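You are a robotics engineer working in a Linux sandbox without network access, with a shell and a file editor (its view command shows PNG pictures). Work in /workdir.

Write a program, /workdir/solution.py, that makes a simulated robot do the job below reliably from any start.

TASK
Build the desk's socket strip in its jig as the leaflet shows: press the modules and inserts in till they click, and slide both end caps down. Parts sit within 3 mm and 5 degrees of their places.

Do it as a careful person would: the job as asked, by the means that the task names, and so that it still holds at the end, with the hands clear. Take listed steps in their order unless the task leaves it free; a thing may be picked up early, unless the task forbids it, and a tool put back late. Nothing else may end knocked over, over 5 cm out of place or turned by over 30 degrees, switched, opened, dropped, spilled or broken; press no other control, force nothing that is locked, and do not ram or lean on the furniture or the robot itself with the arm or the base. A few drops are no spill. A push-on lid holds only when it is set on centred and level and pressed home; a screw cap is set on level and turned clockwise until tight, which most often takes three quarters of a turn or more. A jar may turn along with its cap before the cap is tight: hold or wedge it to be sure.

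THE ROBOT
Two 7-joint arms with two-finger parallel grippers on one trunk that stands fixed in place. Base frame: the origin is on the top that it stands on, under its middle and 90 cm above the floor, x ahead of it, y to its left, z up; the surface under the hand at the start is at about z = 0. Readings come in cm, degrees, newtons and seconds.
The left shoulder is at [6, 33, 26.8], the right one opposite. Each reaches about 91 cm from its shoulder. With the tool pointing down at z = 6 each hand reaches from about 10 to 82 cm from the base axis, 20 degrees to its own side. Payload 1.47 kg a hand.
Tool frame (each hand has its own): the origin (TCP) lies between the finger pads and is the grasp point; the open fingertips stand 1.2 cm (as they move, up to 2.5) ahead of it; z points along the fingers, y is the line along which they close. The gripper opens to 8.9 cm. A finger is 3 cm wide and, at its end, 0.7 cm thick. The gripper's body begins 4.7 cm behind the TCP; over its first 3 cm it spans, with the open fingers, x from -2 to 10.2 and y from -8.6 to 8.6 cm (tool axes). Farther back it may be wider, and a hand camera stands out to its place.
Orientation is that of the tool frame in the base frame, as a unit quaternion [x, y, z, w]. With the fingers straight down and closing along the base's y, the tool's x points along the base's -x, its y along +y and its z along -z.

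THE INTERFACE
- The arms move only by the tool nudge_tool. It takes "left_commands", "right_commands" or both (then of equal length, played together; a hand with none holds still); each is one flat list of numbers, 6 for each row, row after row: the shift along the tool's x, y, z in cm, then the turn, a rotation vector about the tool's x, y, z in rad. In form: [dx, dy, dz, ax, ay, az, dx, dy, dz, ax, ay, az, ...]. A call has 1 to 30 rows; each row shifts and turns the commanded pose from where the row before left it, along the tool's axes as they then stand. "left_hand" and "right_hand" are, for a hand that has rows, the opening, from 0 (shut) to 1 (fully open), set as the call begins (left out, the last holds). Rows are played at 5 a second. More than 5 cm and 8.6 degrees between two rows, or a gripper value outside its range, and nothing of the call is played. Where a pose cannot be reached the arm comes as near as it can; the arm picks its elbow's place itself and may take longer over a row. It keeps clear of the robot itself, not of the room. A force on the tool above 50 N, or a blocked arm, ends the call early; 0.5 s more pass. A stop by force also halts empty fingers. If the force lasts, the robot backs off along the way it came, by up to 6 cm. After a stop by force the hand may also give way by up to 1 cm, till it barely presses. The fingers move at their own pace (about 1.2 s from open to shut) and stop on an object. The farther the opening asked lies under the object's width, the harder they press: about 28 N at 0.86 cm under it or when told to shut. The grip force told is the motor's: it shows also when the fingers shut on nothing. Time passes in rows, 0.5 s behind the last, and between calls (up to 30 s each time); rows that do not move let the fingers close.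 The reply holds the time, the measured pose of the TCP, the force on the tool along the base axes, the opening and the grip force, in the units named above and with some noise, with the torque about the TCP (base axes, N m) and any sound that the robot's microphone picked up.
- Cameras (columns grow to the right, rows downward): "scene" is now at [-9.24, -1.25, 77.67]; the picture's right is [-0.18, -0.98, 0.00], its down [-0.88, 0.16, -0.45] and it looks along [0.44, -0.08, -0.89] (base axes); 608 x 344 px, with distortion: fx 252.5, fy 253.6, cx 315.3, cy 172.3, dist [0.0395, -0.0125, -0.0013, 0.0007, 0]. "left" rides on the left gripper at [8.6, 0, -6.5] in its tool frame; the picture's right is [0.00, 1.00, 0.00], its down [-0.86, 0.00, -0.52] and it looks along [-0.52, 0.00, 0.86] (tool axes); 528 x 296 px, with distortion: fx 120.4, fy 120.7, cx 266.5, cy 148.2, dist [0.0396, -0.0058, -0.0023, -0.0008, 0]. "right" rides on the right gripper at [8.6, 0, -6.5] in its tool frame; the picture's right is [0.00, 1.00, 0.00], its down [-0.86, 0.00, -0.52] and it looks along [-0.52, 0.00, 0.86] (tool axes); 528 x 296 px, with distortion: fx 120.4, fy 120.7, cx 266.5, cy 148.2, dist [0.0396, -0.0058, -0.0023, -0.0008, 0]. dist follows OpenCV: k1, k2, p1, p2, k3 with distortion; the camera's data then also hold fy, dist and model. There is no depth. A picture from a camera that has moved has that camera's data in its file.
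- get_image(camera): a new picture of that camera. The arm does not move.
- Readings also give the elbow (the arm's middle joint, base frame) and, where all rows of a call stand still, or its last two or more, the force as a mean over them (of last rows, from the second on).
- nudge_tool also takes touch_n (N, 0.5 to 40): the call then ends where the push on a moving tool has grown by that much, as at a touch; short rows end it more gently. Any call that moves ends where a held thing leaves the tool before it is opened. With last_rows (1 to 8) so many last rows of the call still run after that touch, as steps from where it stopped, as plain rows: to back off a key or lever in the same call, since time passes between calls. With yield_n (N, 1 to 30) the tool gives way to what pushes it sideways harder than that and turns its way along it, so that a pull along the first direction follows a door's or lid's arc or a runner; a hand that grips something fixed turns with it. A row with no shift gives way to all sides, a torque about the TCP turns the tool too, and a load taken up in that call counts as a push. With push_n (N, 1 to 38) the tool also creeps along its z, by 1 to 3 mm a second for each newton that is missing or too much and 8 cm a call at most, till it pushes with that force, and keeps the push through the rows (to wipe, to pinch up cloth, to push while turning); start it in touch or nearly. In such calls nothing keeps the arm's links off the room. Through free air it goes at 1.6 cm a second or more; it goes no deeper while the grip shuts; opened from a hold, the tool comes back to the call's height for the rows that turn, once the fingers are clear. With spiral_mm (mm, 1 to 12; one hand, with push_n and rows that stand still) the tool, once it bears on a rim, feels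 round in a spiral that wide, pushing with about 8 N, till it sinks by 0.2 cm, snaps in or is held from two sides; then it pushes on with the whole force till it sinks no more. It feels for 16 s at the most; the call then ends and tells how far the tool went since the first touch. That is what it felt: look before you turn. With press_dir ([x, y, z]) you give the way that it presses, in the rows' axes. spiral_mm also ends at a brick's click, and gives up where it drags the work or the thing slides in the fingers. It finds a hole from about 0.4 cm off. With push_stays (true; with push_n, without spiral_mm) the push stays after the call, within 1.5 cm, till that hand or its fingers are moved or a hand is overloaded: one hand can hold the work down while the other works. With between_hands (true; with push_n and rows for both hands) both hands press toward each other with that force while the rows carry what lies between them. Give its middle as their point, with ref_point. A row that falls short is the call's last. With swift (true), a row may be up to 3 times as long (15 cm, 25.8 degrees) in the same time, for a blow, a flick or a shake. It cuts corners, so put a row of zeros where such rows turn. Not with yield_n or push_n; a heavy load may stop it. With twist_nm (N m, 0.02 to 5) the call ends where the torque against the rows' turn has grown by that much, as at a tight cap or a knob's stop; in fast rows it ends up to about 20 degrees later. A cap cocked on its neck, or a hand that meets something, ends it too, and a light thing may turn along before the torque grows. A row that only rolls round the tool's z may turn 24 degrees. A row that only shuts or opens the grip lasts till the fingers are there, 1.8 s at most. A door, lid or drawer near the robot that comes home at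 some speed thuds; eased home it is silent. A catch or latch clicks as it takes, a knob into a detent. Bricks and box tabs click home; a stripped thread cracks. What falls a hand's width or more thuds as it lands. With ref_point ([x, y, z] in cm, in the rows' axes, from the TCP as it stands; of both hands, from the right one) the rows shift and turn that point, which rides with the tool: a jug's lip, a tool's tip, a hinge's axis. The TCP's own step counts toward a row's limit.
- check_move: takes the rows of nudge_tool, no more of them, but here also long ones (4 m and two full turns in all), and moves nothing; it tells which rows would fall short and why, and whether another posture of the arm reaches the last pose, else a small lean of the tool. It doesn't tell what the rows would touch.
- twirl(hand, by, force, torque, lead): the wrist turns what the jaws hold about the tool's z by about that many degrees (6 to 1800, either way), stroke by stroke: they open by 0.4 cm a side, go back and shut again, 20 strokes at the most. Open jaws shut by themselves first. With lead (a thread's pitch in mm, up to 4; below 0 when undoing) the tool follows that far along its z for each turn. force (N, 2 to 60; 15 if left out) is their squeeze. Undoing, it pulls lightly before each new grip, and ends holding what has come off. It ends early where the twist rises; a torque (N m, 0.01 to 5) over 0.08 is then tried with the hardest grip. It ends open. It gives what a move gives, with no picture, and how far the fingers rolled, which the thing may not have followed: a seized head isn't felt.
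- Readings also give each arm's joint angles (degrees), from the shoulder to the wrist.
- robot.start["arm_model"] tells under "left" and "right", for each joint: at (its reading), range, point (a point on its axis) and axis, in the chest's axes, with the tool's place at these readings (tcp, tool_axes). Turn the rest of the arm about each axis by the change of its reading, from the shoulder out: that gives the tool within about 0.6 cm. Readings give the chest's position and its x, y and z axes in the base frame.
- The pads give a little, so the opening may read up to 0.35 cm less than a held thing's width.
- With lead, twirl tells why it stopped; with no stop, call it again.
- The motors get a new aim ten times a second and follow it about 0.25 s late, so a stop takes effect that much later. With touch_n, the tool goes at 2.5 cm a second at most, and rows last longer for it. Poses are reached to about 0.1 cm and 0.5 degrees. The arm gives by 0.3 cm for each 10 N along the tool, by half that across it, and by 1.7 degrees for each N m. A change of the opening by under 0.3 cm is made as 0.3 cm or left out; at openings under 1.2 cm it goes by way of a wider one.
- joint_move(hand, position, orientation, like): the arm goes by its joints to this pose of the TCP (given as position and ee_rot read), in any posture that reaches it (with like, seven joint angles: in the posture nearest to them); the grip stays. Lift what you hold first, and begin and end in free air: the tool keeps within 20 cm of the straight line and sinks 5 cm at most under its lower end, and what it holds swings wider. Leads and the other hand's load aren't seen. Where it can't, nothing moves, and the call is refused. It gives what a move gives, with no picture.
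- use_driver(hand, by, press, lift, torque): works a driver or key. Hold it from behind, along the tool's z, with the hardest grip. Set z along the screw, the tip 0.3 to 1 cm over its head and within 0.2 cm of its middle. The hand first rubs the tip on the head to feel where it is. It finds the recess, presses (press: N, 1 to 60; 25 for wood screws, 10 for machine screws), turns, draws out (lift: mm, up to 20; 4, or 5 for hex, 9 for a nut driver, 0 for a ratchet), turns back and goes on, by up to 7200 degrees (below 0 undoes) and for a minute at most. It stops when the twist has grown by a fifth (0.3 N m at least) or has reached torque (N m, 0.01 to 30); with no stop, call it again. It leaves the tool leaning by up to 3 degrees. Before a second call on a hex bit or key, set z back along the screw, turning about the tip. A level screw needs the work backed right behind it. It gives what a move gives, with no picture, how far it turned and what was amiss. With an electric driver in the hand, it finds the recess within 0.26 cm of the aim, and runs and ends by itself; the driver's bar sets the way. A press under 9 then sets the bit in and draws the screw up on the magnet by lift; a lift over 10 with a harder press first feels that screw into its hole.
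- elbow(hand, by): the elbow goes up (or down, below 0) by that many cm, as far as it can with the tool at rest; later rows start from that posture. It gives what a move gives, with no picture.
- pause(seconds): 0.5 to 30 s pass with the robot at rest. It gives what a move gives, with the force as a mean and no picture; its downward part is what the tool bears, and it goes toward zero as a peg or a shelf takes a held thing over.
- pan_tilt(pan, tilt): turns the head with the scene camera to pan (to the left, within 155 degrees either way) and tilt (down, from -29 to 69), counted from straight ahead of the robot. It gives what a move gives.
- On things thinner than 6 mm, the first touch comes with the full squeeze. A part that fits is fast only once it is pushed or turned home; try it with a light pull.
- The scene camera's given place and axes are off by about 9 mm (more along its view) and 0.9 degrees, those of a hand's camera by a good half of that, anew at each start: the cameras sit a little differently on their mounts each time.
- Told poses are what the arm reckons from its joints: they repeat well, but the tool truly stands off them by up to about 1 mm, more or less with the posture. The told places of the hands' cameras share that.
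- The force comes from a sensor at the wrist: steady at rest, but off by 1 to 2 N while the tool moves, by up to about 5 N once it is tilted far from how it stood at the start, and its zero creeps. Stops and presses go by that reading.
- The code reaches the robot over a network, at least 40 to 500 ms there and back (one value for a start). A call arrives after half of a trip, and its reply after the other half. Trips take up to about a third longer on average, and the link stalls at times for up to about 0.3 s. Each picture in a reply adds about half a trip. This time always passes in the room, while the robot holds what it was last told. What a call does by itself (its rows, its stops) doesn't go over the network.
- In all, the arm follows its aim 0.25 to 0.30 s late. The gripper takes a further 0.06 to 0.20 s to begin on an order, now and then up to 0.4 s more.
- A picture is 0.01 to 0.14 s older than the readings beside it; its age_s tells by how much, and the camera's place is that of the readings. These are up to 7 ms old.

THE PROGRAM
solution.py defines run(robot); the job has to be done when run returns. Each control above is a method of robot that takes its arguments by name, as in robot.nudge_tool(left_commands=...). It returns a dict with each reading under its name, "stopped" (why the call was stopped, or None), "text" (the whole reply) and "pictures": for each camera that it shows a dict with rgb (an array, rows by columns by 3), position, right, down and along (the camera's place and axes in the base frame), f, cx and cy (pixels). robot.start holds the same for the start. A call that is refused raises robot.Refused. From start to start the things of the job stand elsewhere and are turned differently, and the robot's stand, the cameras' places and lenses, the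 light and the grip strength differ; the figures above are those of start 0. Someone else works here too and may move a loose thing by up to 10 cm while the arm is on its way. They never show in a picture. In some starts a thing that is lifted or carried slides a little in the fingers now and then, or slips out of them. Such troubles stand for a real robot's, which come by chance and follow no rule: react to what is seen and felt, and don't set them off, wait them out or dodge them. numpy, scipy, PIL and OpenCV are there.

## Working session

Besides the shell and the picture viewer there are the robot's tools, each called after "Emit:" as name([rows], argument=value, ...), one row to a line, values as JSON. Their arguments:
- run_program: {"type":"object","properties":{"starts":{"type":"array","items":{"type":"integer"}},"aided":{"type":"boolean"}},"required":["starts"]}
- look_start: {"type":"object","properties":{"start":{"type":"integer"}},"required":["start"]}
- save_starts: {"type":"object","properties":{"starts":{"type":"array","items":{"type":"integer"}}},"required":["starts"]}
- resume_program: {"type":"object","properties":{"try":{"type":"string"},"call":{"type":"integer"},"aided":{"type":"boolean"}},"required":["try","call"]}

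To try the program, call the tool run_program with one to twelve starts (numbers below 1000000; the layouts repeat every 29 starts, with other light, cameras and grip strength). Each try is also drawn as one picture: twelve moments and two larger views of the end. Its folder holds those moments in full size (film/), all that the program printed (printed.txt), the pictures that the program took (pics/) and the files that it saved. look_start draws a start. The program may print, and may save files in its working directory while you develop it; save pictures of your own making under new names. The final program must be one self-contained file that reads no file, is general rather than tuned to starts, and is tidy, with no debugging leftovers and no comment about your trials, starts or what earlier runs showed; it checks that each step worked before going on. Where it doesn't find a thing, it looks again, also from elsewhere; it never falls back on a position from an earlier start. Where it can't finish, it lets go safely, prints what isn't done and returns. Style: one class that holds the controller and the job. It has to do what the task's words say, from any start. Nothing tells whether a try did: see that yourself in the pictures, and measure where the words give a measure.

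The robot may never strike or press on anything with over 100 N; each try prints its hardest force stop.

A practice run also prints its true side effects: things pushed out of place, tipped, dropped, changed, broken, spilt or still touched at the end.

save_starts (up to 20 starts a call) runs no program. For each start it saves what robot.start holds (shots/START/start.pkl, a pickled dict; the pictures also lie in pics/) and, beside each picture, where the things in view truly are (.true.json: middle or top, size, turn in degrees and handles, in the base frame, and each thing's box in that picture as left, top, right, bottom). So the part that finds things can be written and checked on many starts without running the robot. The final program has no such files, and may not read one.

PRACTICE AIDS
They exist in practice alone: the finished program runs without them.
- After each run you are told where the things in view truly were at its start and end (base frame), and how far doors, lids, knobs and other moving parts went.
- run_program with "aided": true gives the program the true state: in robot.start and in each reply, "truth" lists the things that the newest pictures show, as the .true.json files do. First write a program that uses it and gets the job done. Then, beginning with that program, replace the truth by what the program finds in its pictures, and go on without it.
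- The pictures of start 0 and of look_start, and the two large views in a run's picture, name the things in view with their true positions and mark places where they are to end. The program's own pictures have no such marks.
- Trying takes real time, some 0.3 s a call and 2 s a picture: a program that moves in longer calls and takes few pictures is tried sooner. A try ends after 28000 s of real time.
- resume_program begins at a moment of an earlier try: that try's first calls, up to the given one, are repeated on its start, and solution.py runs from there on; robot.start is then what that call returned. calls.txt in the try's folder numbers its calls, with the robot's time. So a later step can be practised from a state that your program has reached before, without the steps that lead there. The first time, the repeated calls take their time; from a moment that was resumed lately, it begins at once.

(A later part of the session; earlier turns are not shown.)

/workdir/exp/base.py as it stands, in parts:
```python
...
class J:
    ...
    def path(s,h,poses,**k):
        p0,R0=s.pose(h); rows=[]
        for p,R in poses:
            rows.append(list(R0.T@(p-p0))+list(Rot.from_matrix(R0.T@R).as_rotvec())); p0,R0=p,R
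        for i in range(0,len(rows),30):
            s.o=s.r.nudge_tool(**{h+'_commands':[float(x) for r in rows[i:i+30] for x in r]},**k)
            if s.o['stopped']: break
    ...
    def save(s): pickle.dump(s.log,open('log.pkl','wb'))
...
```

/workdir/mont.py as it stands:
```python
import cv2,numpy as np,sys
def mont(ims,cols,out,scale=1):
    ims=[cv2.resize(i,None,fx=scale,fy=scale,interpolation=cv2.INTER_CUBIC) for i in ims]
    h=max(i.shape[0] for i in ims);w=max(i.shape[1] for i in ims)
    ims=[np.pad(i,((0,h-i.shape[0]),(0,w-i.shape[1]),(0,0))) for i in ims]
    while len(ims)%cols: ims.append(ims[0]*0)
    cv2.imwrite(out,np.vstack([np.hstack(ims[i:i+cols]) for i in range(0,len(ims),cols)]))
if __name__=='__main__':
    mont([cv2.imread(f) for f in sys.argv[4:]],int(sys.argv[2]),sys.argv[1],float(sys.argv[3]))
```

View /tmp/a.png

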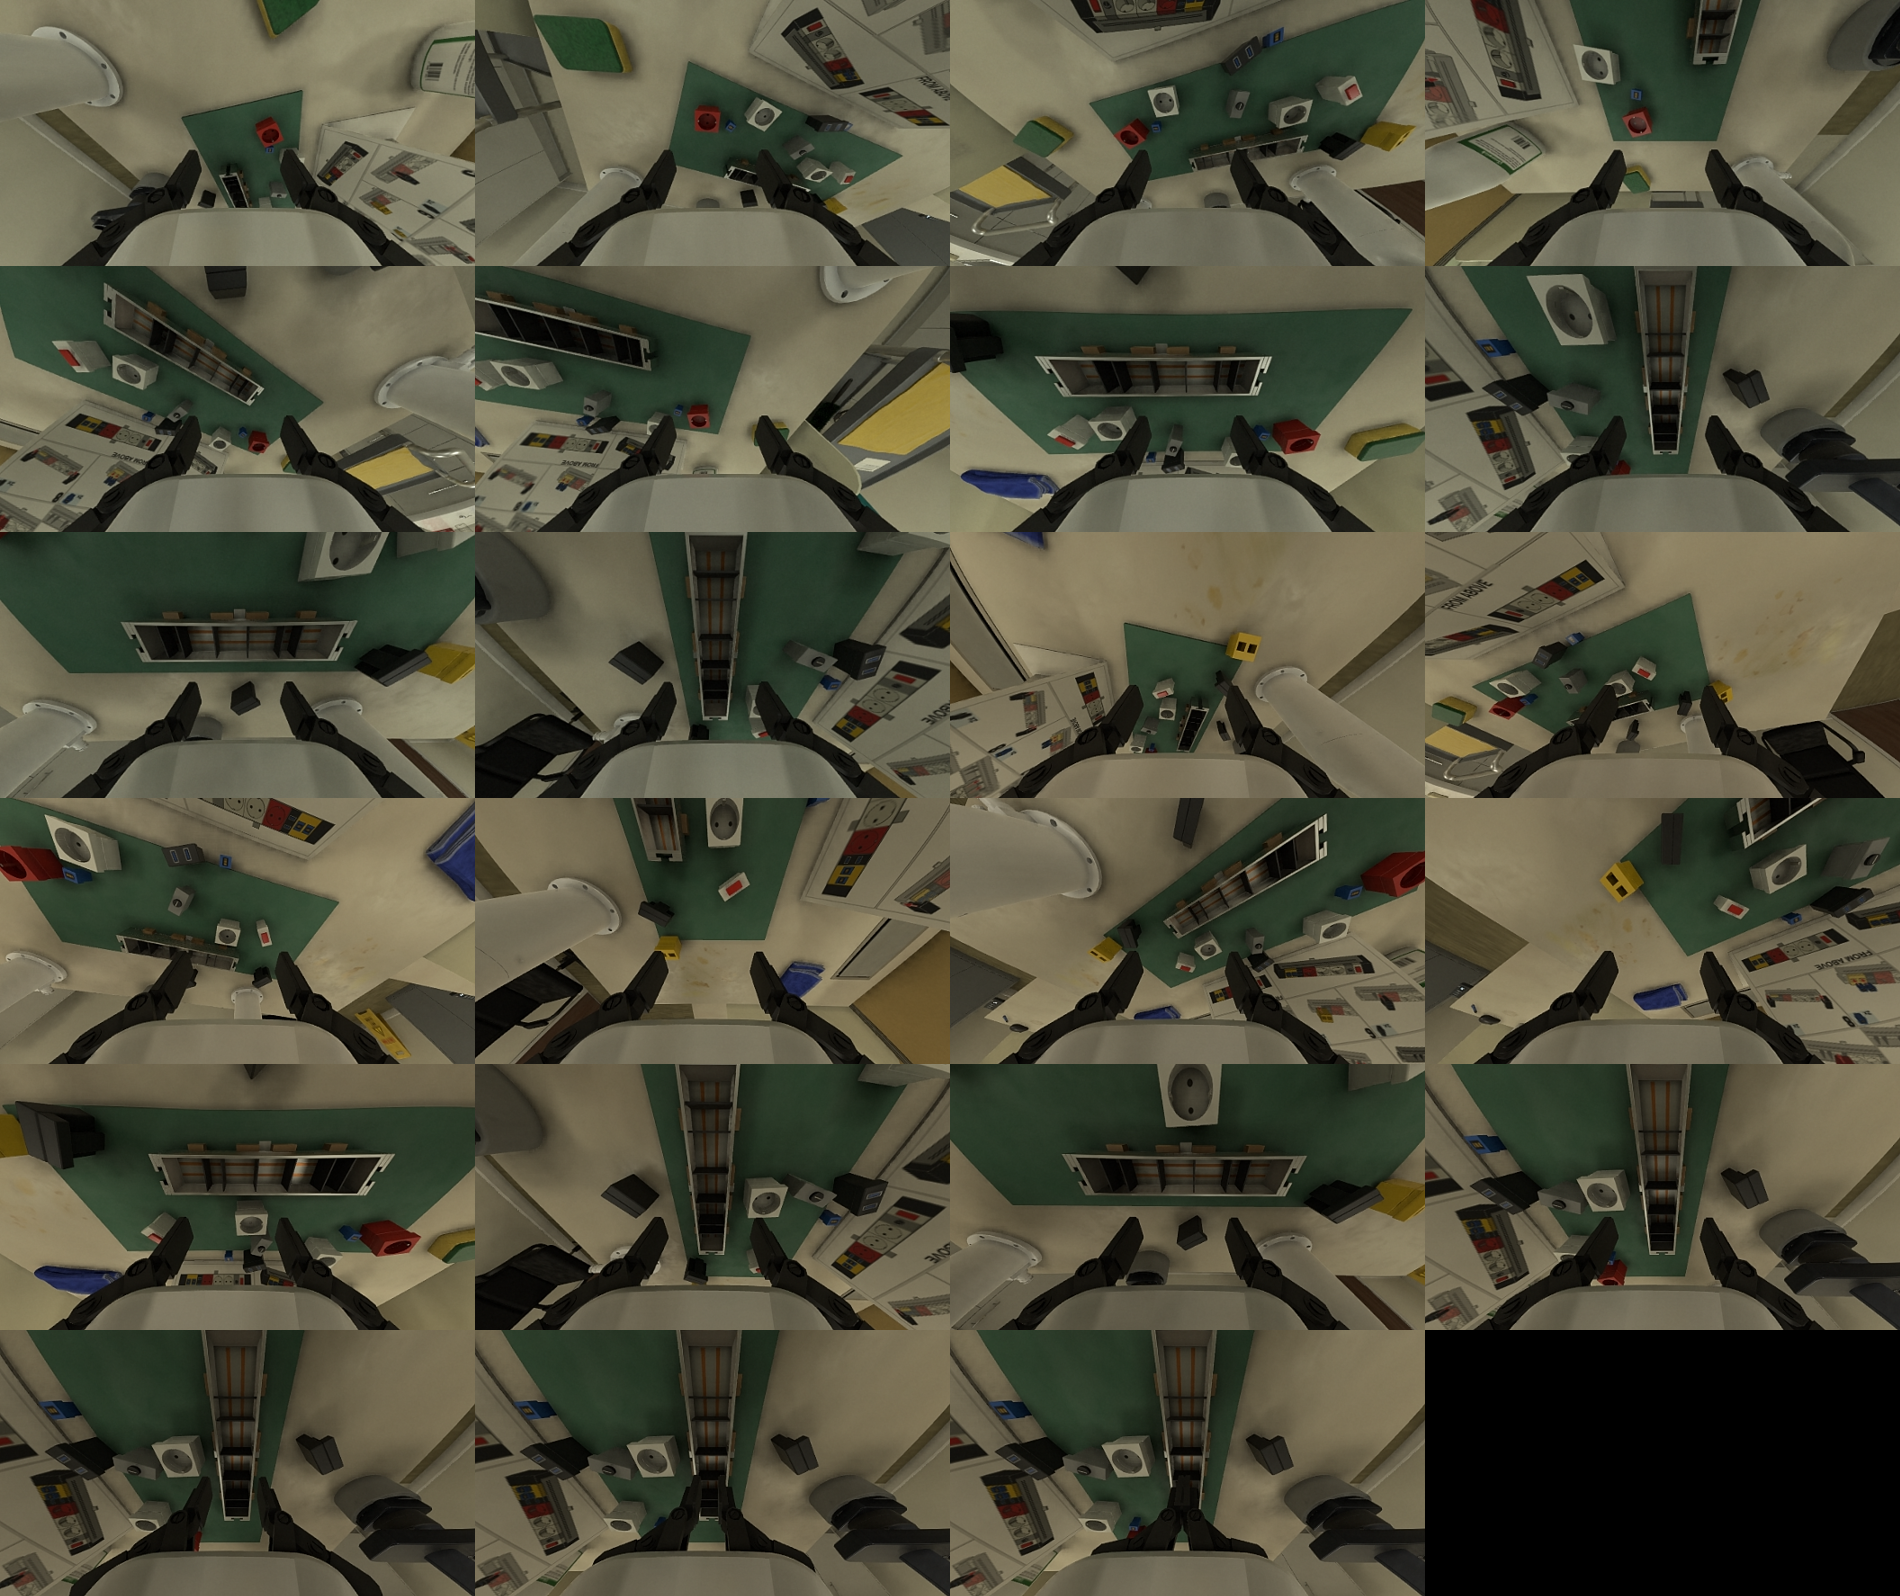

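```bash
cd /workdir; cat > meas.py <<'E'
import numpy as np, cv2, pickle, glob
from types import SimpleNamespace as NS
from scipy.spatial.transform import Rotation as Rot
from scipy.optimize import least_squares
from mont import mont
np.set_printoptions(suppress=True,precision=3,linewidth=200)
def rv(w): return Rot.from_rotvec(w).as_matrix()
def Rz(d): return rv([0,0,np.radians(d)])
def mkview(p):
    R=Rot.from_matrix(np.array([p['right'],p['down'],p['along']]).T).as_matrix()
    m=np.ones(p['rgb'].shape[:2],np.uint8); m[224:]=0; m[:3]=0; m[:,:3]=0; m[:,-3:]=0
    pl=np.array([[205,160],[228,160],[228,200],[215,232],[110,250],[160,200]])
    cv2.fillPoly(m,[pl,pl*[-1,1]+[531,0]],0)
    return NS(C0=np.array(p['position']),R0=R,C=np.array(p['position']),R=R,p=p,img=np.sqrt(p['rgb'].astype(np.float32)/255),free=m,hand=p.get('hand'))
def mount(v,m): v.C=v.C0+v.R0@m[:3]; v.R=v.R0@rv(m[3:6])
def project(v,X):
    d=(X-v.C)@v.R; z=np.maximum(d[...,2],.1); x=np.clip(d[...,0]/z,-2.4,2.4); y=np.clip(d[...,1]/z,-1.5,1.5); p=v.p
    k1,k2,p1,p2,k3=p['dist']; r2=x*x+y*y; s=1+r2*(k1+r2*(k2+r2*k3))
    return np.stack([p['f']*(x*s+2*p1*x*y+p2*(r2+2*x*x))+p['cx'],p['fy']*(y*s+p1*(r2+2*y*y)+2*p2*x*y)+p['cy']],-1)+OFF
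OFF=np.zeros(2)
def sample(img,uv,mode=cv2.INTER_LINEAR):
    m=uv.reshape(1,-1,2).astype(np.float32); n=m.shape[1]
    m=np.pad(m,((0,0),(0,-n%1024),(0,0))).reshape(-1,1024,2)
    o=cv2.remap(img,m,None,mode)
    return o.reshape(-1,*img.shape[2:])[:n].reshape(*uv.shape[:-1],*img.shape[2:])
def match(v,X,T,reach,img=None,sign=None):
    u=project(v,X); t=project(v,X+.01*T)-u; t/=np.linalg.norm(t,axis=1)[:,None]+1e-12; n=t[:,::-1]*[1,-1]
    s=np.arange(-reach-1,reach+1.01,.5); P=u[:,None]+s[:,None]*n[:,None]
    I=sample(v.img if img is None else img,P,cv2.INTER_CUBIC); g=I[:,2:]-I[:,:-2]
    if g.ndim==3:
        sg=np.sign(g.sum(-1)); g=np.linalg.norm(g,axis=-1)
    else: sg=np.sign(g); g=abs(g)
    if sign is not None:
        want=np.sign(((project(v,X+.01*sign)-u)*n).sum(1))[:,None]; g=g*(sg*want>=0)
    s=s[1:-1]
    pk=(g[:,1:-1]>=g[:,2:])&(g[:,1:-1]>g[:,:-2])
    sc=g[:,1:-1]*pk*np.exp(-.5*(s[1:-1]/reach)**2); k=sc.argmax(1)+1; i=np.arange(len(k))
    a,b,c=g[i,k-1],g[i,k],g[i,k+1]; d=s[k]+.25*(a-c)/np.minimum(a-2*b+c,-1e-9)
    ok=(sc.max(1)>.03)&(sample(v.free,P,cv2.INTER_NEAREST).min(1)>0)
    return ok,u+d[:,None]*n,n
def seg(a,b,step):
    a,b=np.array(a,float),np.array(b,float); L=np.linalg.norm(b-a); n=step if isinstance(step,int) else max(1,int(L/step))
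    return a+((np.arange(n)+1)/(n+1))[:,None]*(b-a),np.tile((b-a)/L,(n,1))
def rectify(v,o,ex,ey,w,h,res):
    a,b=np.meshgrid((np.arange(int(w*res))+.5)/res-w/2,(np.arange(int(h*res))+.5)/res-h/2)
    X=np.array(o)+a[...,None]*np.array(ex)+b[...,None]*np.array(ey); m=project(v,X).astype(np.float32)
    sx=np.linalg.norm(np.gradient(m,axis=1),axis=-1);sy=np.linalg.norm(np.gradient(m,axis=0),axis=-1)
    return cv2.remap(v.img,m,None,cv2.INTER_CUBIC),cv2.remap(v.free,m,None,0)*np.minimum(sx,sy)*res
def boardcal(V,b,free=False):
    def pts(v,x):
        hx,hy=14+x[6],31+x[7]; out=[]
        for sx,sy in [(1,0),(-1,0),(0,1),(0,-1)]:
            c=np.array([b[0]+sx*hx,b[1]+sy*hy,.8]); e=np.array([sy*hx,sx*hy,0])
            if (v.C0[:2]-b-[sx*14,sy*31])@[sx,sy]<-1: out.append(seg(c-e,c+e,60 if sx else 30))
        return np.vstack([o[0] for o in out]),np.vstack([o[1] for o in out])
    x=np.zeros(10)
    for reach in [10,5,2,2]:
        M=[]
        for v in V:
            mount(v,x); X,T=pts(v,x); g=np.clip(np.log((v.img[...,1]+.01)/(v.img[...,0]+.01))*2,0,1)
            ok,u,n=match(v,X,T,reach,g if reach>2 else v.img**2*2); M.append((ok&(abs(u[:,0]-265)<235),u,n))
        def f(x):
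            r=[x[:3]*.1,x[3:6]*5,x[6:8]*(1 if free else 100),x[8:]*(.01 if free else 100)]; OFF[:]=OFF0+x[8:]
            for v,(ok,u,n) in zip(V,M):
                mount(v,x); r.append(((project(v,pts(v,x)[0])-u)*n).sum(1)[ok])
            return np.concatenate(r)
        s=least_squares(f,x,loss='cauchy',f_scale=reach*.15); x=s.x
    f(x); return x,np.median(abs(s.fun))
OFF0=np.zeros(2)
E
cat > /tmp/c.py <<'E'
import sys; sys.path.insert(0,'.')
from meas import *
for f in sorted(glob.glob('runs/006*/log.pkl'))[:6]:
    L=pickle.load(open(f,'rb')); b=np.array([t for t in L[1]['truth'] if 'board' in t['name']][0]['centre'][:2])
    for h in ['left','right']:
        V=[mkview(p) for p in L if p['hand']==h and p['tag']!='g']
        x,e=boardcal(V,b,True); print(f[9:16],h[0],x[:3],np.degrees(x[3:6]),x[6:],round(e,3),V[0].p['dist'],V[0].p['cx'])
E
python3 /tmp/c.py
```

```text
start1/ l [ 0.591 -0.413  0.524] [ 0.725 -0.442 -0.448] [-0.079 -0.056 -0.385 -0.43 ] 0.13 [ 0.04  -0.006 -0.002 -0.001  0.   ] 266.5
start1/ r [ 0.144  0.237 -0.653] [-0.133 -0.408  0.045] [-0.107 -0.141 -0.656  0.874] 0.297 [ 0.04  -0.006 -0.002 -0.001  0.   ] 266.5
start12 l [-0.473 -0.057  0.688] [-0.282 -0.464  0.378] [ 0.066 -0.078 -1.023  0.566] 0.293 [ 0.04  -0.006 -0.002 -0.001  0.   ] 266.5
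start12 r [-0.232 -0.001 -0.409] [ 0.214  0.202 -0.404] [-0.029 -0.032 -0.32  -0.401] 0.142 [ 0.04  -0.006 -0.002 -0.001  0.   ] 266.5
start16 l [-0.138  0.539 -0.841] [0.177 0.145 0.216] [-0.048 -0.033 -0.541 -0.705] 0.11 [ 0.04  -0.006 -0.002 -0.001  0.   ] 266.5
start16 r [ 0.602  0.37  -0.479] [ 0.063  0.001 -0.42 ] [-0.053 -0.033 -0.307 -0.34 ] 0.129 [ 0.04  -0.006 -0.002 -0.001  0.   ] 266.5
start17 l [-0.194 -0.464 -0.122] [-0.079 -0.338  0.142] [-0.091 -0.111 -0.453 -0.601] 0.156 [ 0.04  -0.006 -0.002 -0.001  0.   ] 266.5
start17 r [0.063 0.17  0.763] [-0.087  0.496  0.066] [-0.137 -0.101 -0.645 -0.34 ] 0.243 [ 0.04  -0.006 -0.002 -0.001  0.   ] 266.5
start19 l [ 0.245 -0.303  0.4  ] [-0.303 -0.077  0.245] [ 0.05   0.047 -0.286 -0.452] 0.147 [ 0.04  -0.006 -0.002 -0.001  0.   ] 266.5
start19 r [0.236 0.304 0.056] [ 0.198 -0.07  -0.077] [ 0.076  0.028 -0.481 -0.302] 0.156 [ 0.04  -0.006 -0.002 -0.001  0.   ] 266.5
start2/ l [ 0.013  0.112 -1.453] [ 0.198 -0.414  0.569] [-0.065 -0.018 -0.233 -0.325] 0.144 [ 0.04  -0.006 -0.002 -0.001  0.   ] 266.5
start2/ r [-0.17   0.253  0.213] [-0.407  0.315 -0.258] [ 0.028 -0.017 -0.361 -0.413] 0.192 [ 0.04  -0.006 -0.002 -0.001  0.   ] 266.5
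```

```bash
cd /workdir; sed -i 's/^OFF0=np.zeros(2)/OFF0=np.array([-.5,-.5]); OFF[:]=OFF0/; s/for reach in \[10,5,2,2\]/for reach in [12,8,4,3,2,2]/' meas.py; cat > /tmp/c.py <<'E'
import sys; sys.path.insert(0,'.')
from meas import *
acc={};cal={}
for f in sorted(glob.glob('runs/006*/log.pkl')):
    L=pickle.load(open(f,'rb')); b=np.array([t for t in L[1]['truth'] if 'board' in t['name']][0]['centre'][:2])
    for h in ['left','right']:
        V=[mkview(p) for p in L if p['hand']==h and p['tag']!='g']
        x,e=boardcal(V,b); print(f[9:16],h[0],x[:3],np.degrees(x[3:6]),round(e,3)); cal[f,h]=x
        for v in V:
            if v.p['tag']!='c': continue
            for z in [4.4]:
                im,w=rectify(v,[b[0]-7,b[1],z],[0,-1,0],[-1,0,0],30,9,60); w=w[...,None]**5+1e-9
                a=acc.setdefault(z,[0,0]); a[0]=a[0]+im*w; a[1]=a[1]+w
pickle.dump(cal,open('cal.pkl','wb'))
im=(acc[4.4][0]/acc[4.4][1]); np.save('/tmp/ch.npy',im)
im=np.clip(im**1.5*400,0,255).astype(np.uint8)[:,:,::-1].copy()
for x in range(-14,15): cv2.line(im,(900+x*60,0),(900+x*60,20),(0,255,255)); cv2.putText(im,str(x),(890+x*60,35),0,.5,(0,255,255))
for y in range(-4,5): cv2.line(im,(0,270+y*60),(20,270+y*60),(0,255,255))
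L=pickle.load(open('runs/004_start25/log.pkl','rb'))
o=[cv2.resize((255*(L[i]['rgb'][:170,:,::-1]/255.)**.7).astype(np.uint8),(1800,580),interpolation=cv2.INTER_CUBIC) for i in (40,20)]
cv2.imwrite('/tmp/a.png',np.vstack([im]+o))
E
python3 /tmp/c.py
```

```text
start1/ l [ 0.573 -0.419  0.522] [ 0.735 -0.445 -0.444] 0.129
start1/ r [ 0.147  0.166 -0.689] [ 0.253 -0.336 -0.041] 0.321
start12 l [-0.409 -0.089  0.694] [ 0.025 -0.44   0.378] 0.337
start12 r [-0.258 -0.006 -0.408] [ 0.239  0.195 -0.399] 0.146
start16 l [-0.131  0.551 -0.843] [0.127 0.147 0.214] 0.109
start16 r [ 0.571  0.366 -0.484] [ 0.112 -0.005 -0.413] 0.132
start17 l [-0.201 -0.458 -0.122] [-0.105 -0.339  0.143] 0.167
start17 r [0.084 0.168 0.76 ] [-0.038  0.504  0.061] 0.257
start19 l [ 0.219 -0.304  0.4  ] [-0.287 -0.092  0.249] 0.15
start19 r [0.24  0.297 0.064] [ 0.255 -0.083 -0.081] 0.161
start2/ l [-0.028  0.095 -1.463] [ 0.225 -0.426  0.586] 0.151
start2/ r [-0.185  0.253  0.209] [-0.377  0.298 -0.258] 0.215
start21 l [-0.078 -0.083  0.299] [-0.043  0.015 -0.04 ] 0.242
start21 r [-0.149  0.08  -0.388] [-0.062 -0.462 -0.005] 0.27
start22 l [-0.126  0.023 -0.254] [ 0.568 -0.135  0.119] 0.204
start22 r [-0.104 -0.183 -0.129] [-0.337  0.083 -0.322] 0.158
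start24 l [ 0.119  0.403 -0.877] [-0.166 -0.096 -0.105] 0.165
start24 r [-0.491 -0.335 -0.167] [-0.35  -0.367  0.313] 0.264
start26 l [ 0.004 -0.517  0.955] [0.348 0.471 0.161] 0.129
start26 r [0.649 0.147 0.742] [0.121 0.11  0.165] 0.17
start3/ l [-0.161 -0.481  0.133] [-0.219  0.165 -0.224] 0.177
start3/ r [ 0.295 -0.171 -0.306] [-0.006  0.121  0.094] 0.176
start5/ l [-0.14  -0.179 -1.179] [0.649 0.288 0.131] 0.131
start5/ r [-0.755  0.41   0.292] [ 0.332 -0.012  0.117] 0.157
```

View /tmp/a.png

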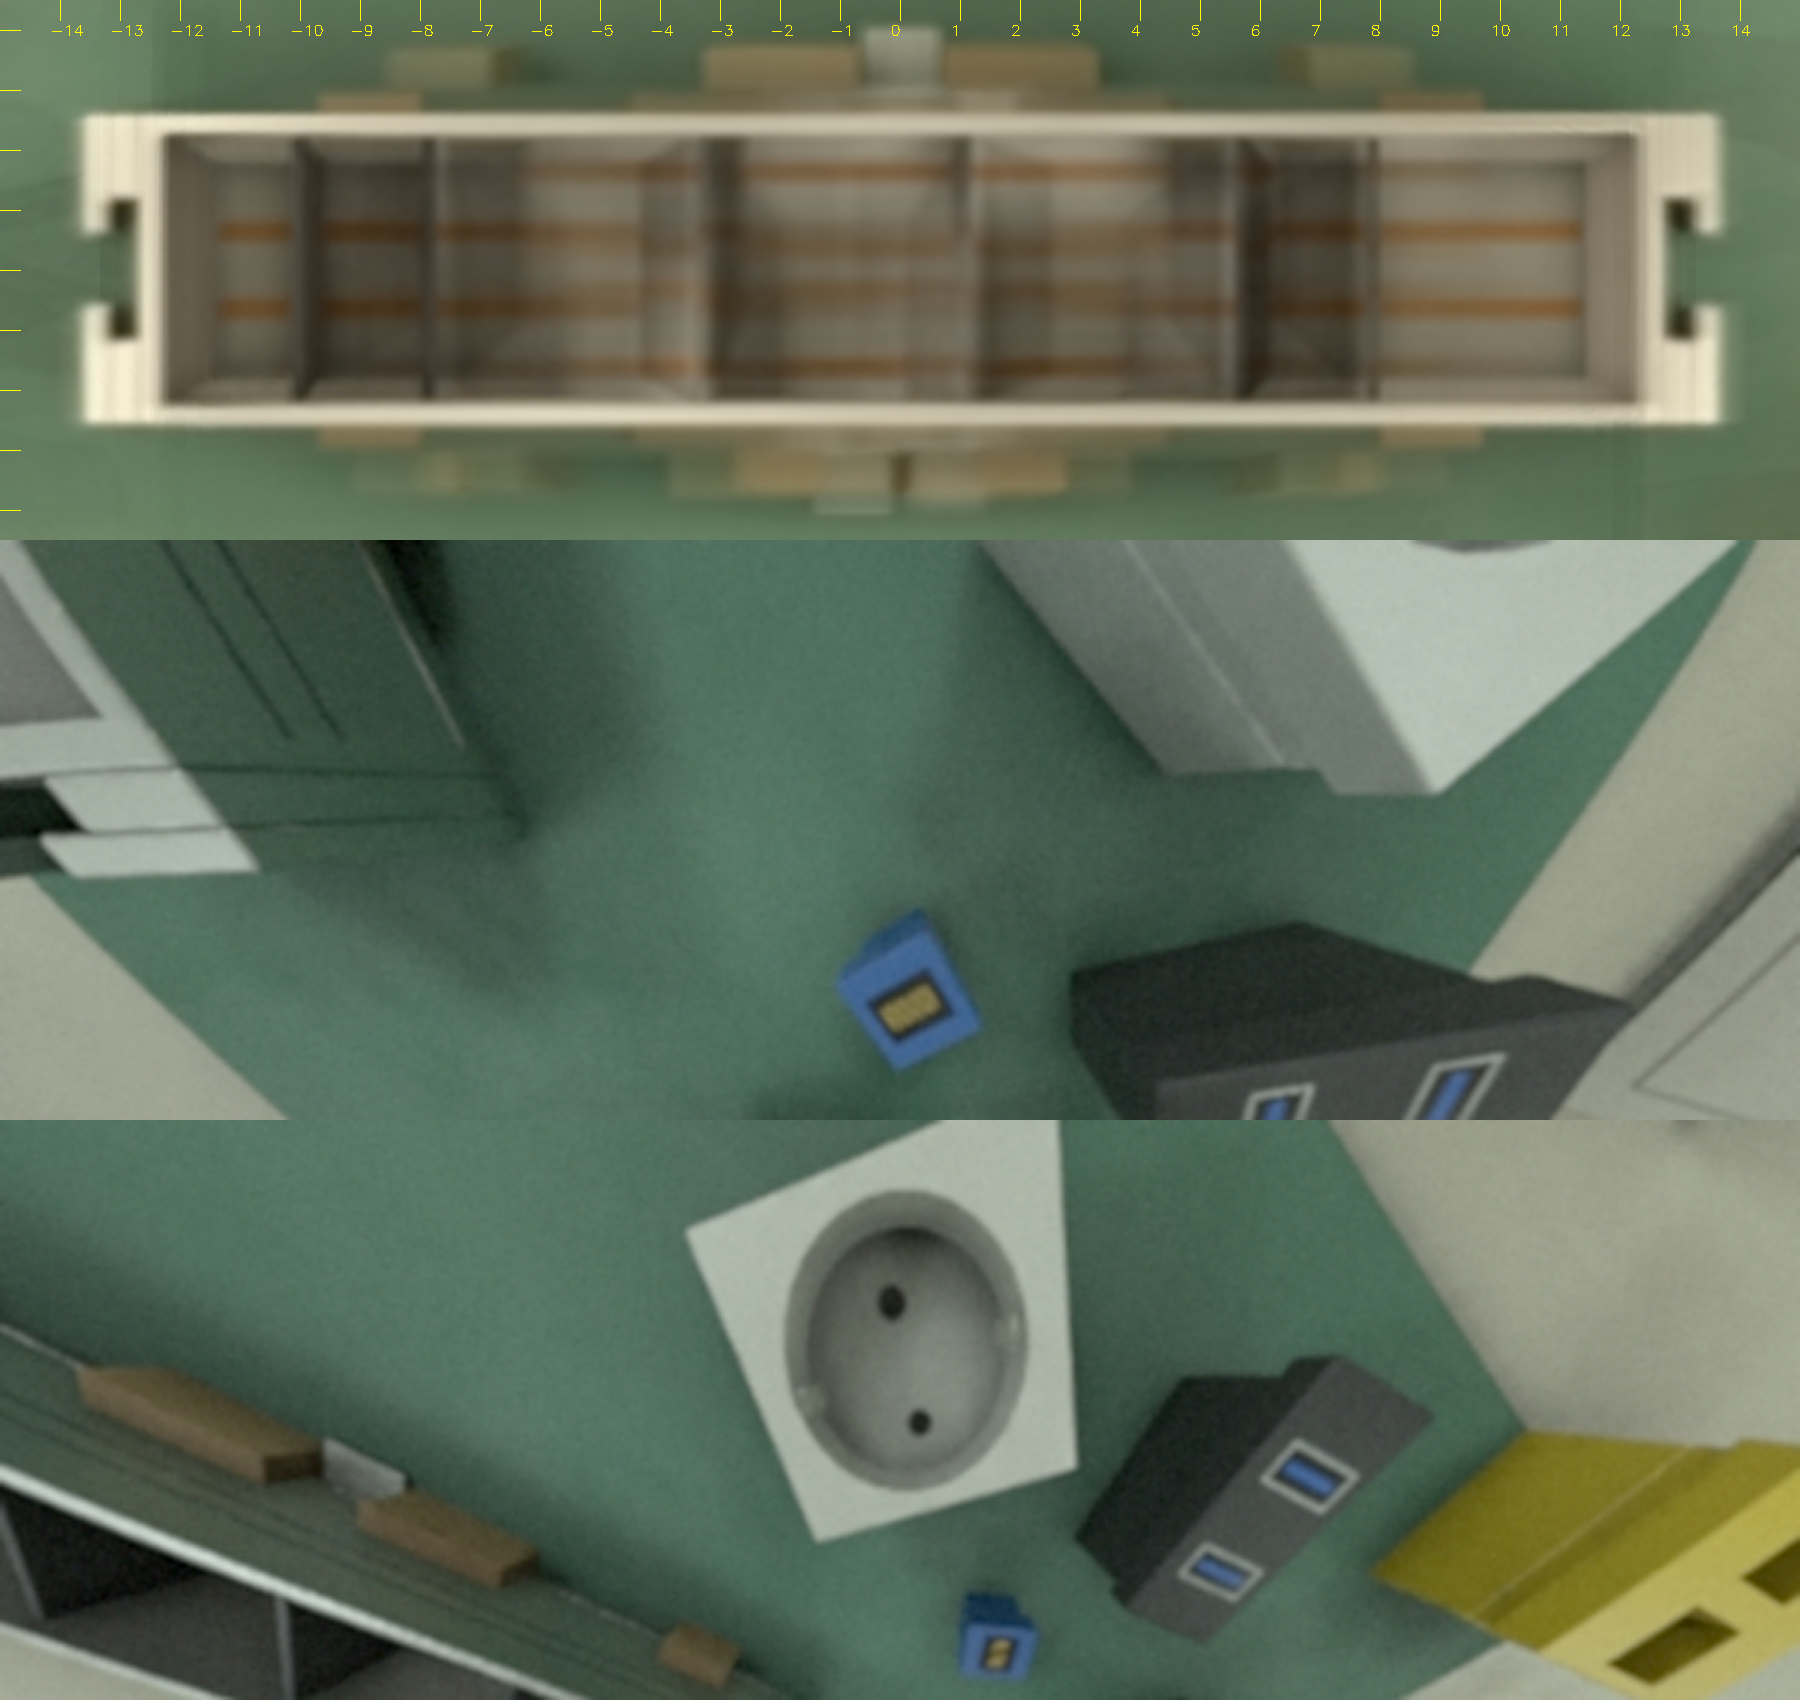

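```bash
cd /workdir; cat > /tmp/d.py <<'E'
import sys; sys.path.insert(0,'.')
from meas import *
import itertools
def boxes(kind,d):
    if kind=='cap':
        return [([d[0],-d[1],-d[2]],[d[3],d[1],0]),([-d[3],-d[4],-d[5]],[d[0],d[4],0]),([d[6],-d[8],-d[9]],[d[7],d[8],-d[5]])]
    return [([-d[0],-d[1],-d[2]],[d[0],d[1],0]),([-d[3],-d[4],-d[5]],[d[3],d[4],-d[2]])]
D0={'cap':[-.1,2.6,4.6,1.4,2.6,1.,-.95,-.6,1.1,4.6],'half':[1.1,2.45,1,.95,2.2,4.2],'full':[2.23,2.45,1,2.1,2.2,4.2],'ins':[.85,.95,.9,.7,.8,2.4]}
def kind(n): return 'cap' if 'cap' in n else 'ins' if 'insert' in n else 'full' if ('mains' in n or 'network m' in n) else 'half'
def edges(B):
    E=[]
    for lo,hi in B:
        c=np.array([lo,hi])
        for a in range(3):
            b,e=(a+1)%3,(a+2)%3
            for i,j in itertools.product((0,1),(0,1)):
                p=c.copy(); p[:,b]=c[i,b]; p[:,e]=c[j,e]; X,T=seg(p[0],p[1],12)
                E.append((X,T,np.tile(np.eye(3)[b]*(2*i-1),(12,1)),np.tile(np.eye(3)[e]*(2*j-1),(12,1))))
    return [np.vstack(x) for x in zip(*E)]
def hidden(X,c,B):
    d=c-X; h=np.zeros(len(X),bool)
    for lo,hi in B:
        a=(np.array(lo)+.01-X)/d; b=(np.array(hi)-.01-X)/d
        h|=np.maximum(np.minimum(a,b).max(1),0)<np.maximum(a,b).min(1)
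    return h
def inside(X,B): return np.any([((X>np.array(lo)-.005)&(X<np.array(hi)+.005)).all(1) for lo,hi in B],0)
objs=[]
for f in ['runs/004_start25/log.pkl','runs/005_start19/log.pkl','runs/005_start10/log.pkl']:
    L=pickle.load(open(f,'rb')); b=np.array([t for t in L[1]['truth'] if 'board' in t['name']][0]['centre'][:2])
    for h in ['left','right']:
        V=[mkview(p) for p in L if p['hand']==h]
        if len(V)<4: continue
        x,e=boardcal(V,b); print(f,h,x,e)
        for key in {(v.p['tag']['name'],tuple(v.p['tag']['centre'])) for v in V}:
            W=[v for v in V if tuple(v.p['tag']['centre'])==key[1]]; t=W[0].p['tag']
            W=[v for v in V if np.linalg.norm(v.C-t['centre'])<12 and any(np.allclose(q['centre'],t['centre'],atol=.1) for q in v.p['truth'])]
            if t['tilt']==0 and len(W)>1: objs.append((t,W))
ims=[];tops=[]
for t,W in sorted(objs,key=lambda o:o[0]['name']):
    k=kind(t['name']); d0=np.array(D0[k]); x=np.r_[np.zeros(6),d0,np.zeros(3*len(W))]; nd=len(d0)
    t0=np.array([*t['centre'][:2],.8+(4.6 if k=='cap' else d0[5])]); R0=Rz(t['yaw'])
    for reach in [5,3,2,1.5]:
        M=[];B=boxes(k,x[6:]); X,T,A,C=edges(B); R=rv(x[3:6])@R0
        for i,v in enumerate(W):
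            p=t0+x[:3]+x[6+nd+3*i:9+nd+3*i]
            c=(v.C-p)@R; ok,u,n=match(v,X@R.T+p,T@R.T,reach,v.img**2*2)
            ok&=~hidden(X,c,B)&~inside(X+.03*A,B)&~inside(X+.03*C,B); M.append((ok,u,n))
        def f(x):
            X=edges(boxes(k,x[6:]))[0]@(rv(x[3:6])@R0).T+t0+x[:3]
            return np.concatenate([(x[6:6+nd]-d0)*.5]+[x[6+nd:]*3]*30+[((project(v,X+x[6+nd+3*i:9+nd+3*i])-u)*n).sum(1)[ok] for i,(v,(ok,u,n)) in enumerate(zip(W,M))])
        s=least_squares(f,x,loss='cauchy',f_scale=reach*.25,max_nfev=8); x=s.x
    print(t['name'][:14],len(W),x[:3].round(2),np.degrees(x[3:6]).round(1),x[6:6+nd].round(2),np.median(abs(s.fun)).round(2))
    R=rv(x[3:6])@R0; acc=[0,0]; S=3 if k=='ins' else 6
    for i,v in enumerate(W):
        im,w=rectify(v,t0+x[:3]+x[6+nd+3*i:9+nd+3*i],R[:,0],-R[:,1],S,S,360/S); w=w[...,None]**6+1e-9; acc=[acc[0]+im*w,acc[1]+w]
    if acc[1].mean()**(1/6)>10:
        im=np.clip((acc[0]/acc[1])**1.3*300,0,255).astype(np.uint8)[:,:,::-1].copy()
        for a in range(0,360,30): cv2.line(im,(a,0),(a,8 if a%60 else 14),(0,255,255)); cv2.line(im,(0,a),(8 if a%60 else 14,a),(0,255,255))
        tops.append(im)
mont(tops,5,'/tmp/a.png')
E
time python3 /tmp/d.py
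```

```text
runs/004_start25/log.pkl right [ 0.064  0.025  0.089 -0.003 -0.009  0.005  0.007  0.     0.    -0.   ] 0.3703940495214254
runs/005_start19/log.pkl left [ 0.154 -0.225  0.588 -0.002 -0.001  0.003  0.    -0.001  0.    -0.   ] 0.3094938712679358
runs/005_start19/log.pkl right [ 0.256  0.216  0.349  0.001  0.002 -0.002 -0.196 -0.238  0.     0.   ] 0.4249333099376954
runs/005_start10/log.pkl left [-0.226  0.173 -0.222  0.008 -0.016  0.004  0.    -0.001 -0.     0.   ] 0.2639048348592633
runs/005_start10/log.pkl right [ 0.102  0.015 -0.196 -0.005  0.013 -0.009  0.002 -0.001 -0.    -0.   ] 0.4166592143927461
channel end ca 8 [ 0.1  -0.01  0.07] [-0.4 -0.  -0.1] [-0.07  2.55  4.5   1.33  2.57  0.93 -1.   -0.6   1.12  4.58] 0.09
channel end ca 2 [-0.06 -0.04  0.  ] [-0.2 -0.1  0.6] [-0.27  2.58  4.45  1.56  2.62  1.04 -1.09 -0.28  1.09  4.53] 0.05
channel end ca 6 [ 0.13 -0.03 -0.  ] [0.1 0.1 0.6] [-0.17  2.57  4.49  1.35  2.68  0.97 -1.05 -0.65  1.16  4.52] 0.05
charging modul 13 [0.07 0.01 0.08] [ 0.2 -0.2 -0.5] [1.07 2.42 0.96 0.94 2.19 4.15] 0.09
fuse module 9 [0.03 0.01 0.05] [-0.1 -0.2  0.1] [1.07 2.43 0.94 0.95 2.21 4.14] 0.12
network insert 2 [0.07 0.02 0.09] [ 0.7 -1.5  0.7] [0.84 0.94 1.11 0.67 0.93 2.49] 0.01
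network insert 10 [0.06 0.01 0.13] [0.3 0.2 0.1] [0.84 0.94 0.87 0.7  0.78 2.38] 0.08
network insert 5 [-0.05 -0.05 -0.05] [-0.   0.3  0.1] [0.82 0.92 0.91 0.7  0.79 2.33] 0.09
network insert 2 [-0.    0.15 -0.2 ] [ 1.2 -0.1  0.8] [0.76 0.97 0.92 0.75 0.81 2.35] 0.16
network insert 5 [0.05 0.01 0.05] [-1.6  0.5  0.5] [0.87 0.88 0.92 0.69 0.89 2.53] 0.06
network module 6 [0.07 0.01 0.08] [-0.   0.2  0.3] [2.24 2.46 1.08 2.08 2.23 4.25] 0.04
network module 5 [-0.   -0.03 -0.02] [-0.1  0.  -0.7] [2.05 2.42 0.96 2.05 2.17 4.09] 0.04
switch module 5 [ 0.08 -0.    0.02] [ 0.  -0.1  0.4] [1.11 2.46 0.97 0.98 2.24 4.2 ] 0.07
switch module 2 [-0.08 -0.02  0.05] [0.7 1.7 2.2] [0.65 2.52 0.92 0.55 2.28 4.32] 0.09
switch module 6 [ 0.12 -0.    0.05] [-0.  -0.1 -0.1] [1.09 2.44 0.99 0.98 2.21 4.14] 0.07
white mains mo 13 [0.07 0.03 0.14] [0.1 0.1 0.4] [2.24 2.45 0.95 2.09 2.22 4.17] 0.08
white mains mo 5 [0.04 0.01 0.07] [ 0.1 -0.1 -0.4] [2.24 2.45 0.93 2.11 2.22 4.15] 0.14/tmp/d.py:57: RuntimeWarning: invalid value encountered in power
  im=np.clip((acc[0]/acc[1])**1.3*300,0,255).astype(np.uint8)[:,:,::-1].copy()
/tmp/d.py:57: RuntimeWarning: invalid value encountered in cast
  im=np.clip((acc[0]/acc[1])**1.3*300,0,255).astype(np.uint8)[:,:,::-1].copy()

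real	0m26.526s
user	0m44.331s
sys	0m0.472s
```

View /tmp/a.png

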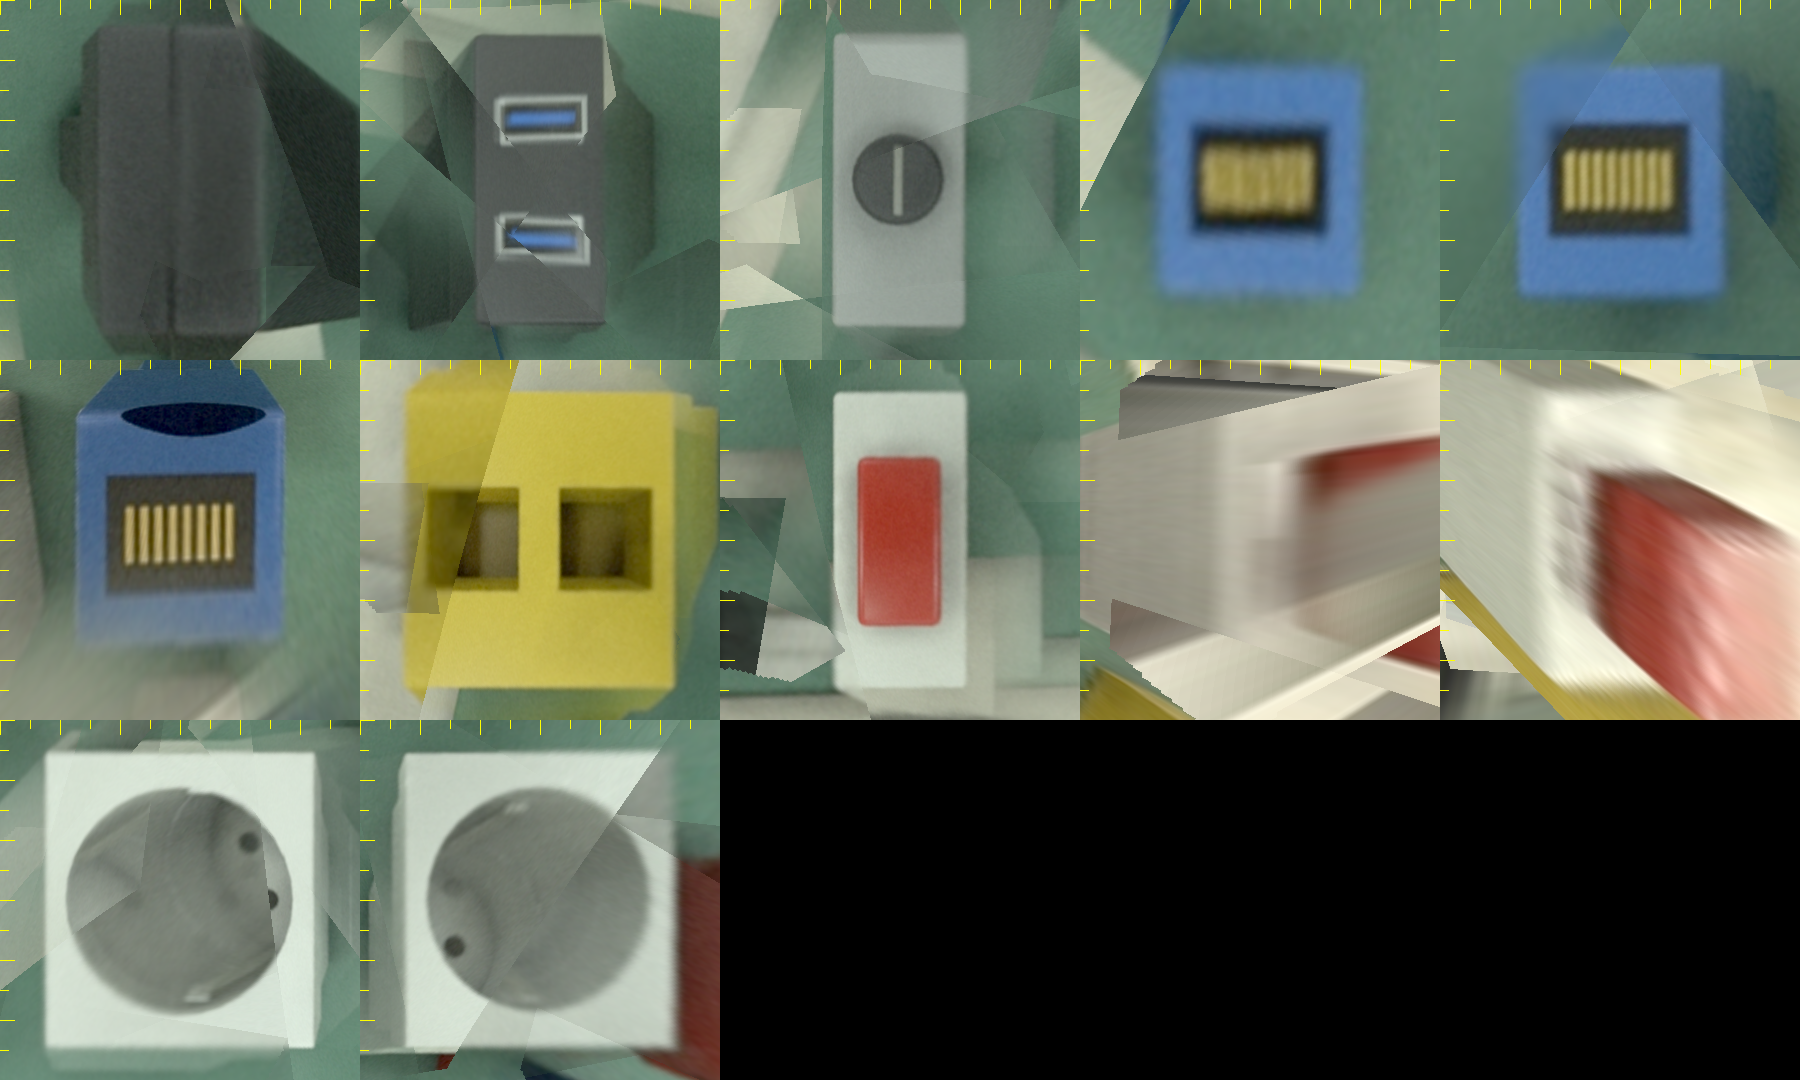

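```bash
cd /workdir; cat > /tmp/c.py <<'E'
import sys; sys.path.insert(0,'.')
from meas import *
cal=pickle.load(open('cal.pkl','rb')); S={}
for f in sorted(glob.glob('runs/006*/log.pkl')):
    L=pickle.load(open(f,'rb')); b=np.array([t for t in L[1]['truth'] if 'board' in t['name']][0]['centre'][:2])
    refs=[]
    for p in L:
        if p['tag']=='g': continue
        v=mkview(p); mount(v,cal[f,p['hand']]); I=np.log(cv2.GaussianBlur(p['rgb'].astype(np.float32),(0,0),.8)+8)
        F=np.dstack([I[...,0]-I[...,1],I[...,2]-I[...,1],I[...,1]])
        def get(X):
            u=project(v,X); return sample(F,u)[sample(v.free,u,0)>0]
        g=np.stack(np.meshgrid(np.arange(-13,13.1),np.arange(-30,30.1),[.8]),-1).reshape(-1,3)+[*b,0]
        G=get(g); G=G[G[:,0]<np.percentile(G[:,0],20)+.2]; ref=np.median(G,0); refs.append(ref)
        F-=ref; S.setdefault('board',[]).append(G-ref)
        g=np.array([[x,y,0] for x in np.arange(-10,18,2.) for y in (-38,-35,35,38)]+[[-17,y,0] for y in range(-20,20,2)])+[*b,0]
        S.setdefault('desk',[]).append(get(g))
        for t in p['truth']:
            if t.get('tilt',1)!=0 or not any(k in t['name'] for k in ['module','cap','insert']): continue
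            c=np.array(t['centre']); R=Rz(t['yaw'])
            if np.linalg.norm(v.C[:2]-c[:2])>22: continue
            ins='insert' in t['name']; top=t['foot_top_z'][0]+(2.4 if ins else 4.6 if 'cap' in t['name'] else 4.2)
            X=np.array([[0,.72,0],[0,-.72,0]]) if ins else np.array([[1,1,0],[-1,-1,0],[1,-1,0],[-1,1,0]])*[t['size'][0]/2-.5,1.95,0]
            S.setdefault(t['name']+' top',[]).append(get(X@R.T+[*c[:2],top]))
            for n in np.array([[1,0,0],[-1,0,0],[0,1,0],[0,-1,0]]):
                X=c+R@(n*np.array(t['size'])/2)+[0,0,.3]; d=v.C-X
                if d@R@n>.4*np.linalg.norm(d): S.setdefault(t['name']+' side',[]).append(get(X[None]))
    refs=np.array(refs); print(f[9:16],refs[:10].mean(0),refs[:10].std(0),refs[10:].mean(0),refs[10:].std(0))
for k in sorted(S):
    a=np.vstack(S[k]); print(f'{k:28s}',len(a),*[np.percentile(a[:,i],[2,10,50,90,98]).round(2) for i in range(3)])
E
python3 /tmp/c.py
```

```text
start1/ [-0.263 -0.298  4.201] [0.008 0.003 0.048] [-0.255 -0.315  4.28 ] [0.009 0.003 0.048]
start12 [-0.264 -0.325  4.178] [0.013 0.005 0.046] [-0.332 -0.254  4.144] [0.011 0.004 0.053]
start16 [-0.313 -0.279  4.203] [0.008 0.004 0.04 ] [-0.267 -0.32   4.165] [0.011 0.005 0.055]
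start17 [-0.231 -0.292  4.295] [0.008 0.005 0.052] [-0.224 -0.298  4.298] [0.01  0.004 0.031]
start19 [-0.282 -0.25   4.515] [0.008 0.006 0.068] [-0.277 -0.27   4.344] [0.01  0.007 0.066]
start2/ [-0.185 -0.343  4.151] [0.012 0.005 0.058] [-0.32  -0.27   4.215] [0.008 0.003 0.039]
start21 [-0.277 -0.317  4.106] [0.006 0.004 0.063] [-0.271 -0.305  4.181] [0.01  0.005 0.061]
start22 [-0.27  -0.319  4.078] [0.012 0.006 0.068] [-0.258 -0.338  4.04 ] [0.013 0.006 0.057]
start24 [-0.277 -0.298  3.965] [0.006 0.003 0.042] [-0.25  -0.319  4.203] [0.01  0.005 0.048]
start26 [-0.223 -0.298  4.181] [0.01  0.006 0.073] [-0.274 -0.288  4.177] [0.009 0.004 0.065]
start3/ [-0.266 -0.31   4.224] [0.008 0.005 0.077] [-0.273 -0.295  4.267] [0.009 0.004 0.051]
start5/ [-0.249 -0.281  4.271] [0.016 0.007 0.067] [-0.235 -0.278  4.281] [0.013 0.006 0.066]
board                        171611 [-0.06 -0.04  0.    0.06  0.15] [-0.05 -0.02  0.    0.03  0.07] [-0.66 -0.31  0.    0.15  0.23]
channel end cap side         61 [0.08 0.14 0.23 0.32 0.34] [-0.04  0.    0.06  0.12  0.16] [-1.61 -1.46 -1.15 -0.9  -0.66]
channel end cap top          316 [0.25 0.28 0.3  0.33 0.35] [0.09 0.12 0.15 0.18 0.19] [-0.75 -0.66 -0.42 -0.2  -0.05]
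charging module side         66 [0.09 0.12 0.19 0.25 0.28] [0.01 0.04 0.07 0.16 0.19] [-1.67 -1.51 -1.26 -1.1  -0.97]
charging module top          292 [0.22 0.26 0.3  0.32 0.34] [0.1  0.12 0.15 0.17 0.19] [-0.66 -0.59 -0.44 -0.3  -0.19]
desk                         7871 [0.31 0.33 0.35 0.38 0.52] [-0.86  0.03  0.06  0.08  0.11] [-0.91  0.32  0.61  0.74  0.81]
fuse module side             85 [0.2  0.22 0.26 0.28 0.3 ] [0.05 0.07 0.11 0.13 0.14] [-0.62 -0.52 -0.29 -0.14 -0.  ]
fuse module top              344 [0.26 0.28 0.3  0.31 0.32] [0.13 0.14 0.15 0.16 0.17] [0.19 0.24 0.35 0.45 0.48]
network insert side          109 [-0.46 -0.42 -0.32 -0.07  0.3 ] [0.18 0.59 0.67 0.72 0.75] [-1.2  -0.99 -0.76 -0.5  -0.05]
network insert top           249 [-0.14 -0.09  0.01  0.13  0.2 ] [0.35 0.43 0.58 0.66 0.68] [-0.36 -0.23 -0.07  0.1   0.2 ]
network module side          16 [0.44 0.45 0.47 0.49 0.49] [-1.48 -1.4  -1.36 -1.22 -1.19] [-0.31 -0.21  0.    0.04  0.08]
network module top           116 [0.41 0.44 0.48 0.5  0.51] [-1.09 -1.05 -0.75 -0.43 -0.35] [0.39 0.46 0.57 0.73 0.82]
red mains module side        47 [1.25 1.33 1.44 1.54 1.58] [-0.21 -0.13 -0.07  0.03  0.06] [-1.53 -1.41 -1.18 -1.02 -0.92]
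red mains module top         228 [0.75 0.89 1.14 1.37 1.45] [-0.    0.03  0.09  0.14  0.15] [-0.67 -0.52 -0.29  0.04  0.22]
switch module side           60 [0.25 0.27 0.29 0.31 0.32] [0.04 0.07 0.09 0.11 0.12] [-0.23 -0.13  0.13  0.37  0.45]
switch module top            320 [0.29 0.3  0.32 0.35 0.46] [0.1  0.11 0.12 0.14 0.15] [0.47 0.59 0.71 0.79 0.82]
white mains module side      96 [0.25 0.26 0.29 0.32 0.33] [0.05 0.07 0.09 0.11 0.11] [-0.23 -0.06  0.18  0.35  0.47]
white mains module top       504 [0.27 0.29 0.31 0.32 0.33] [0.1  0.11 0.12 0.14 0.15] [0.62 0.69 0.8  0.88 0.94]
```

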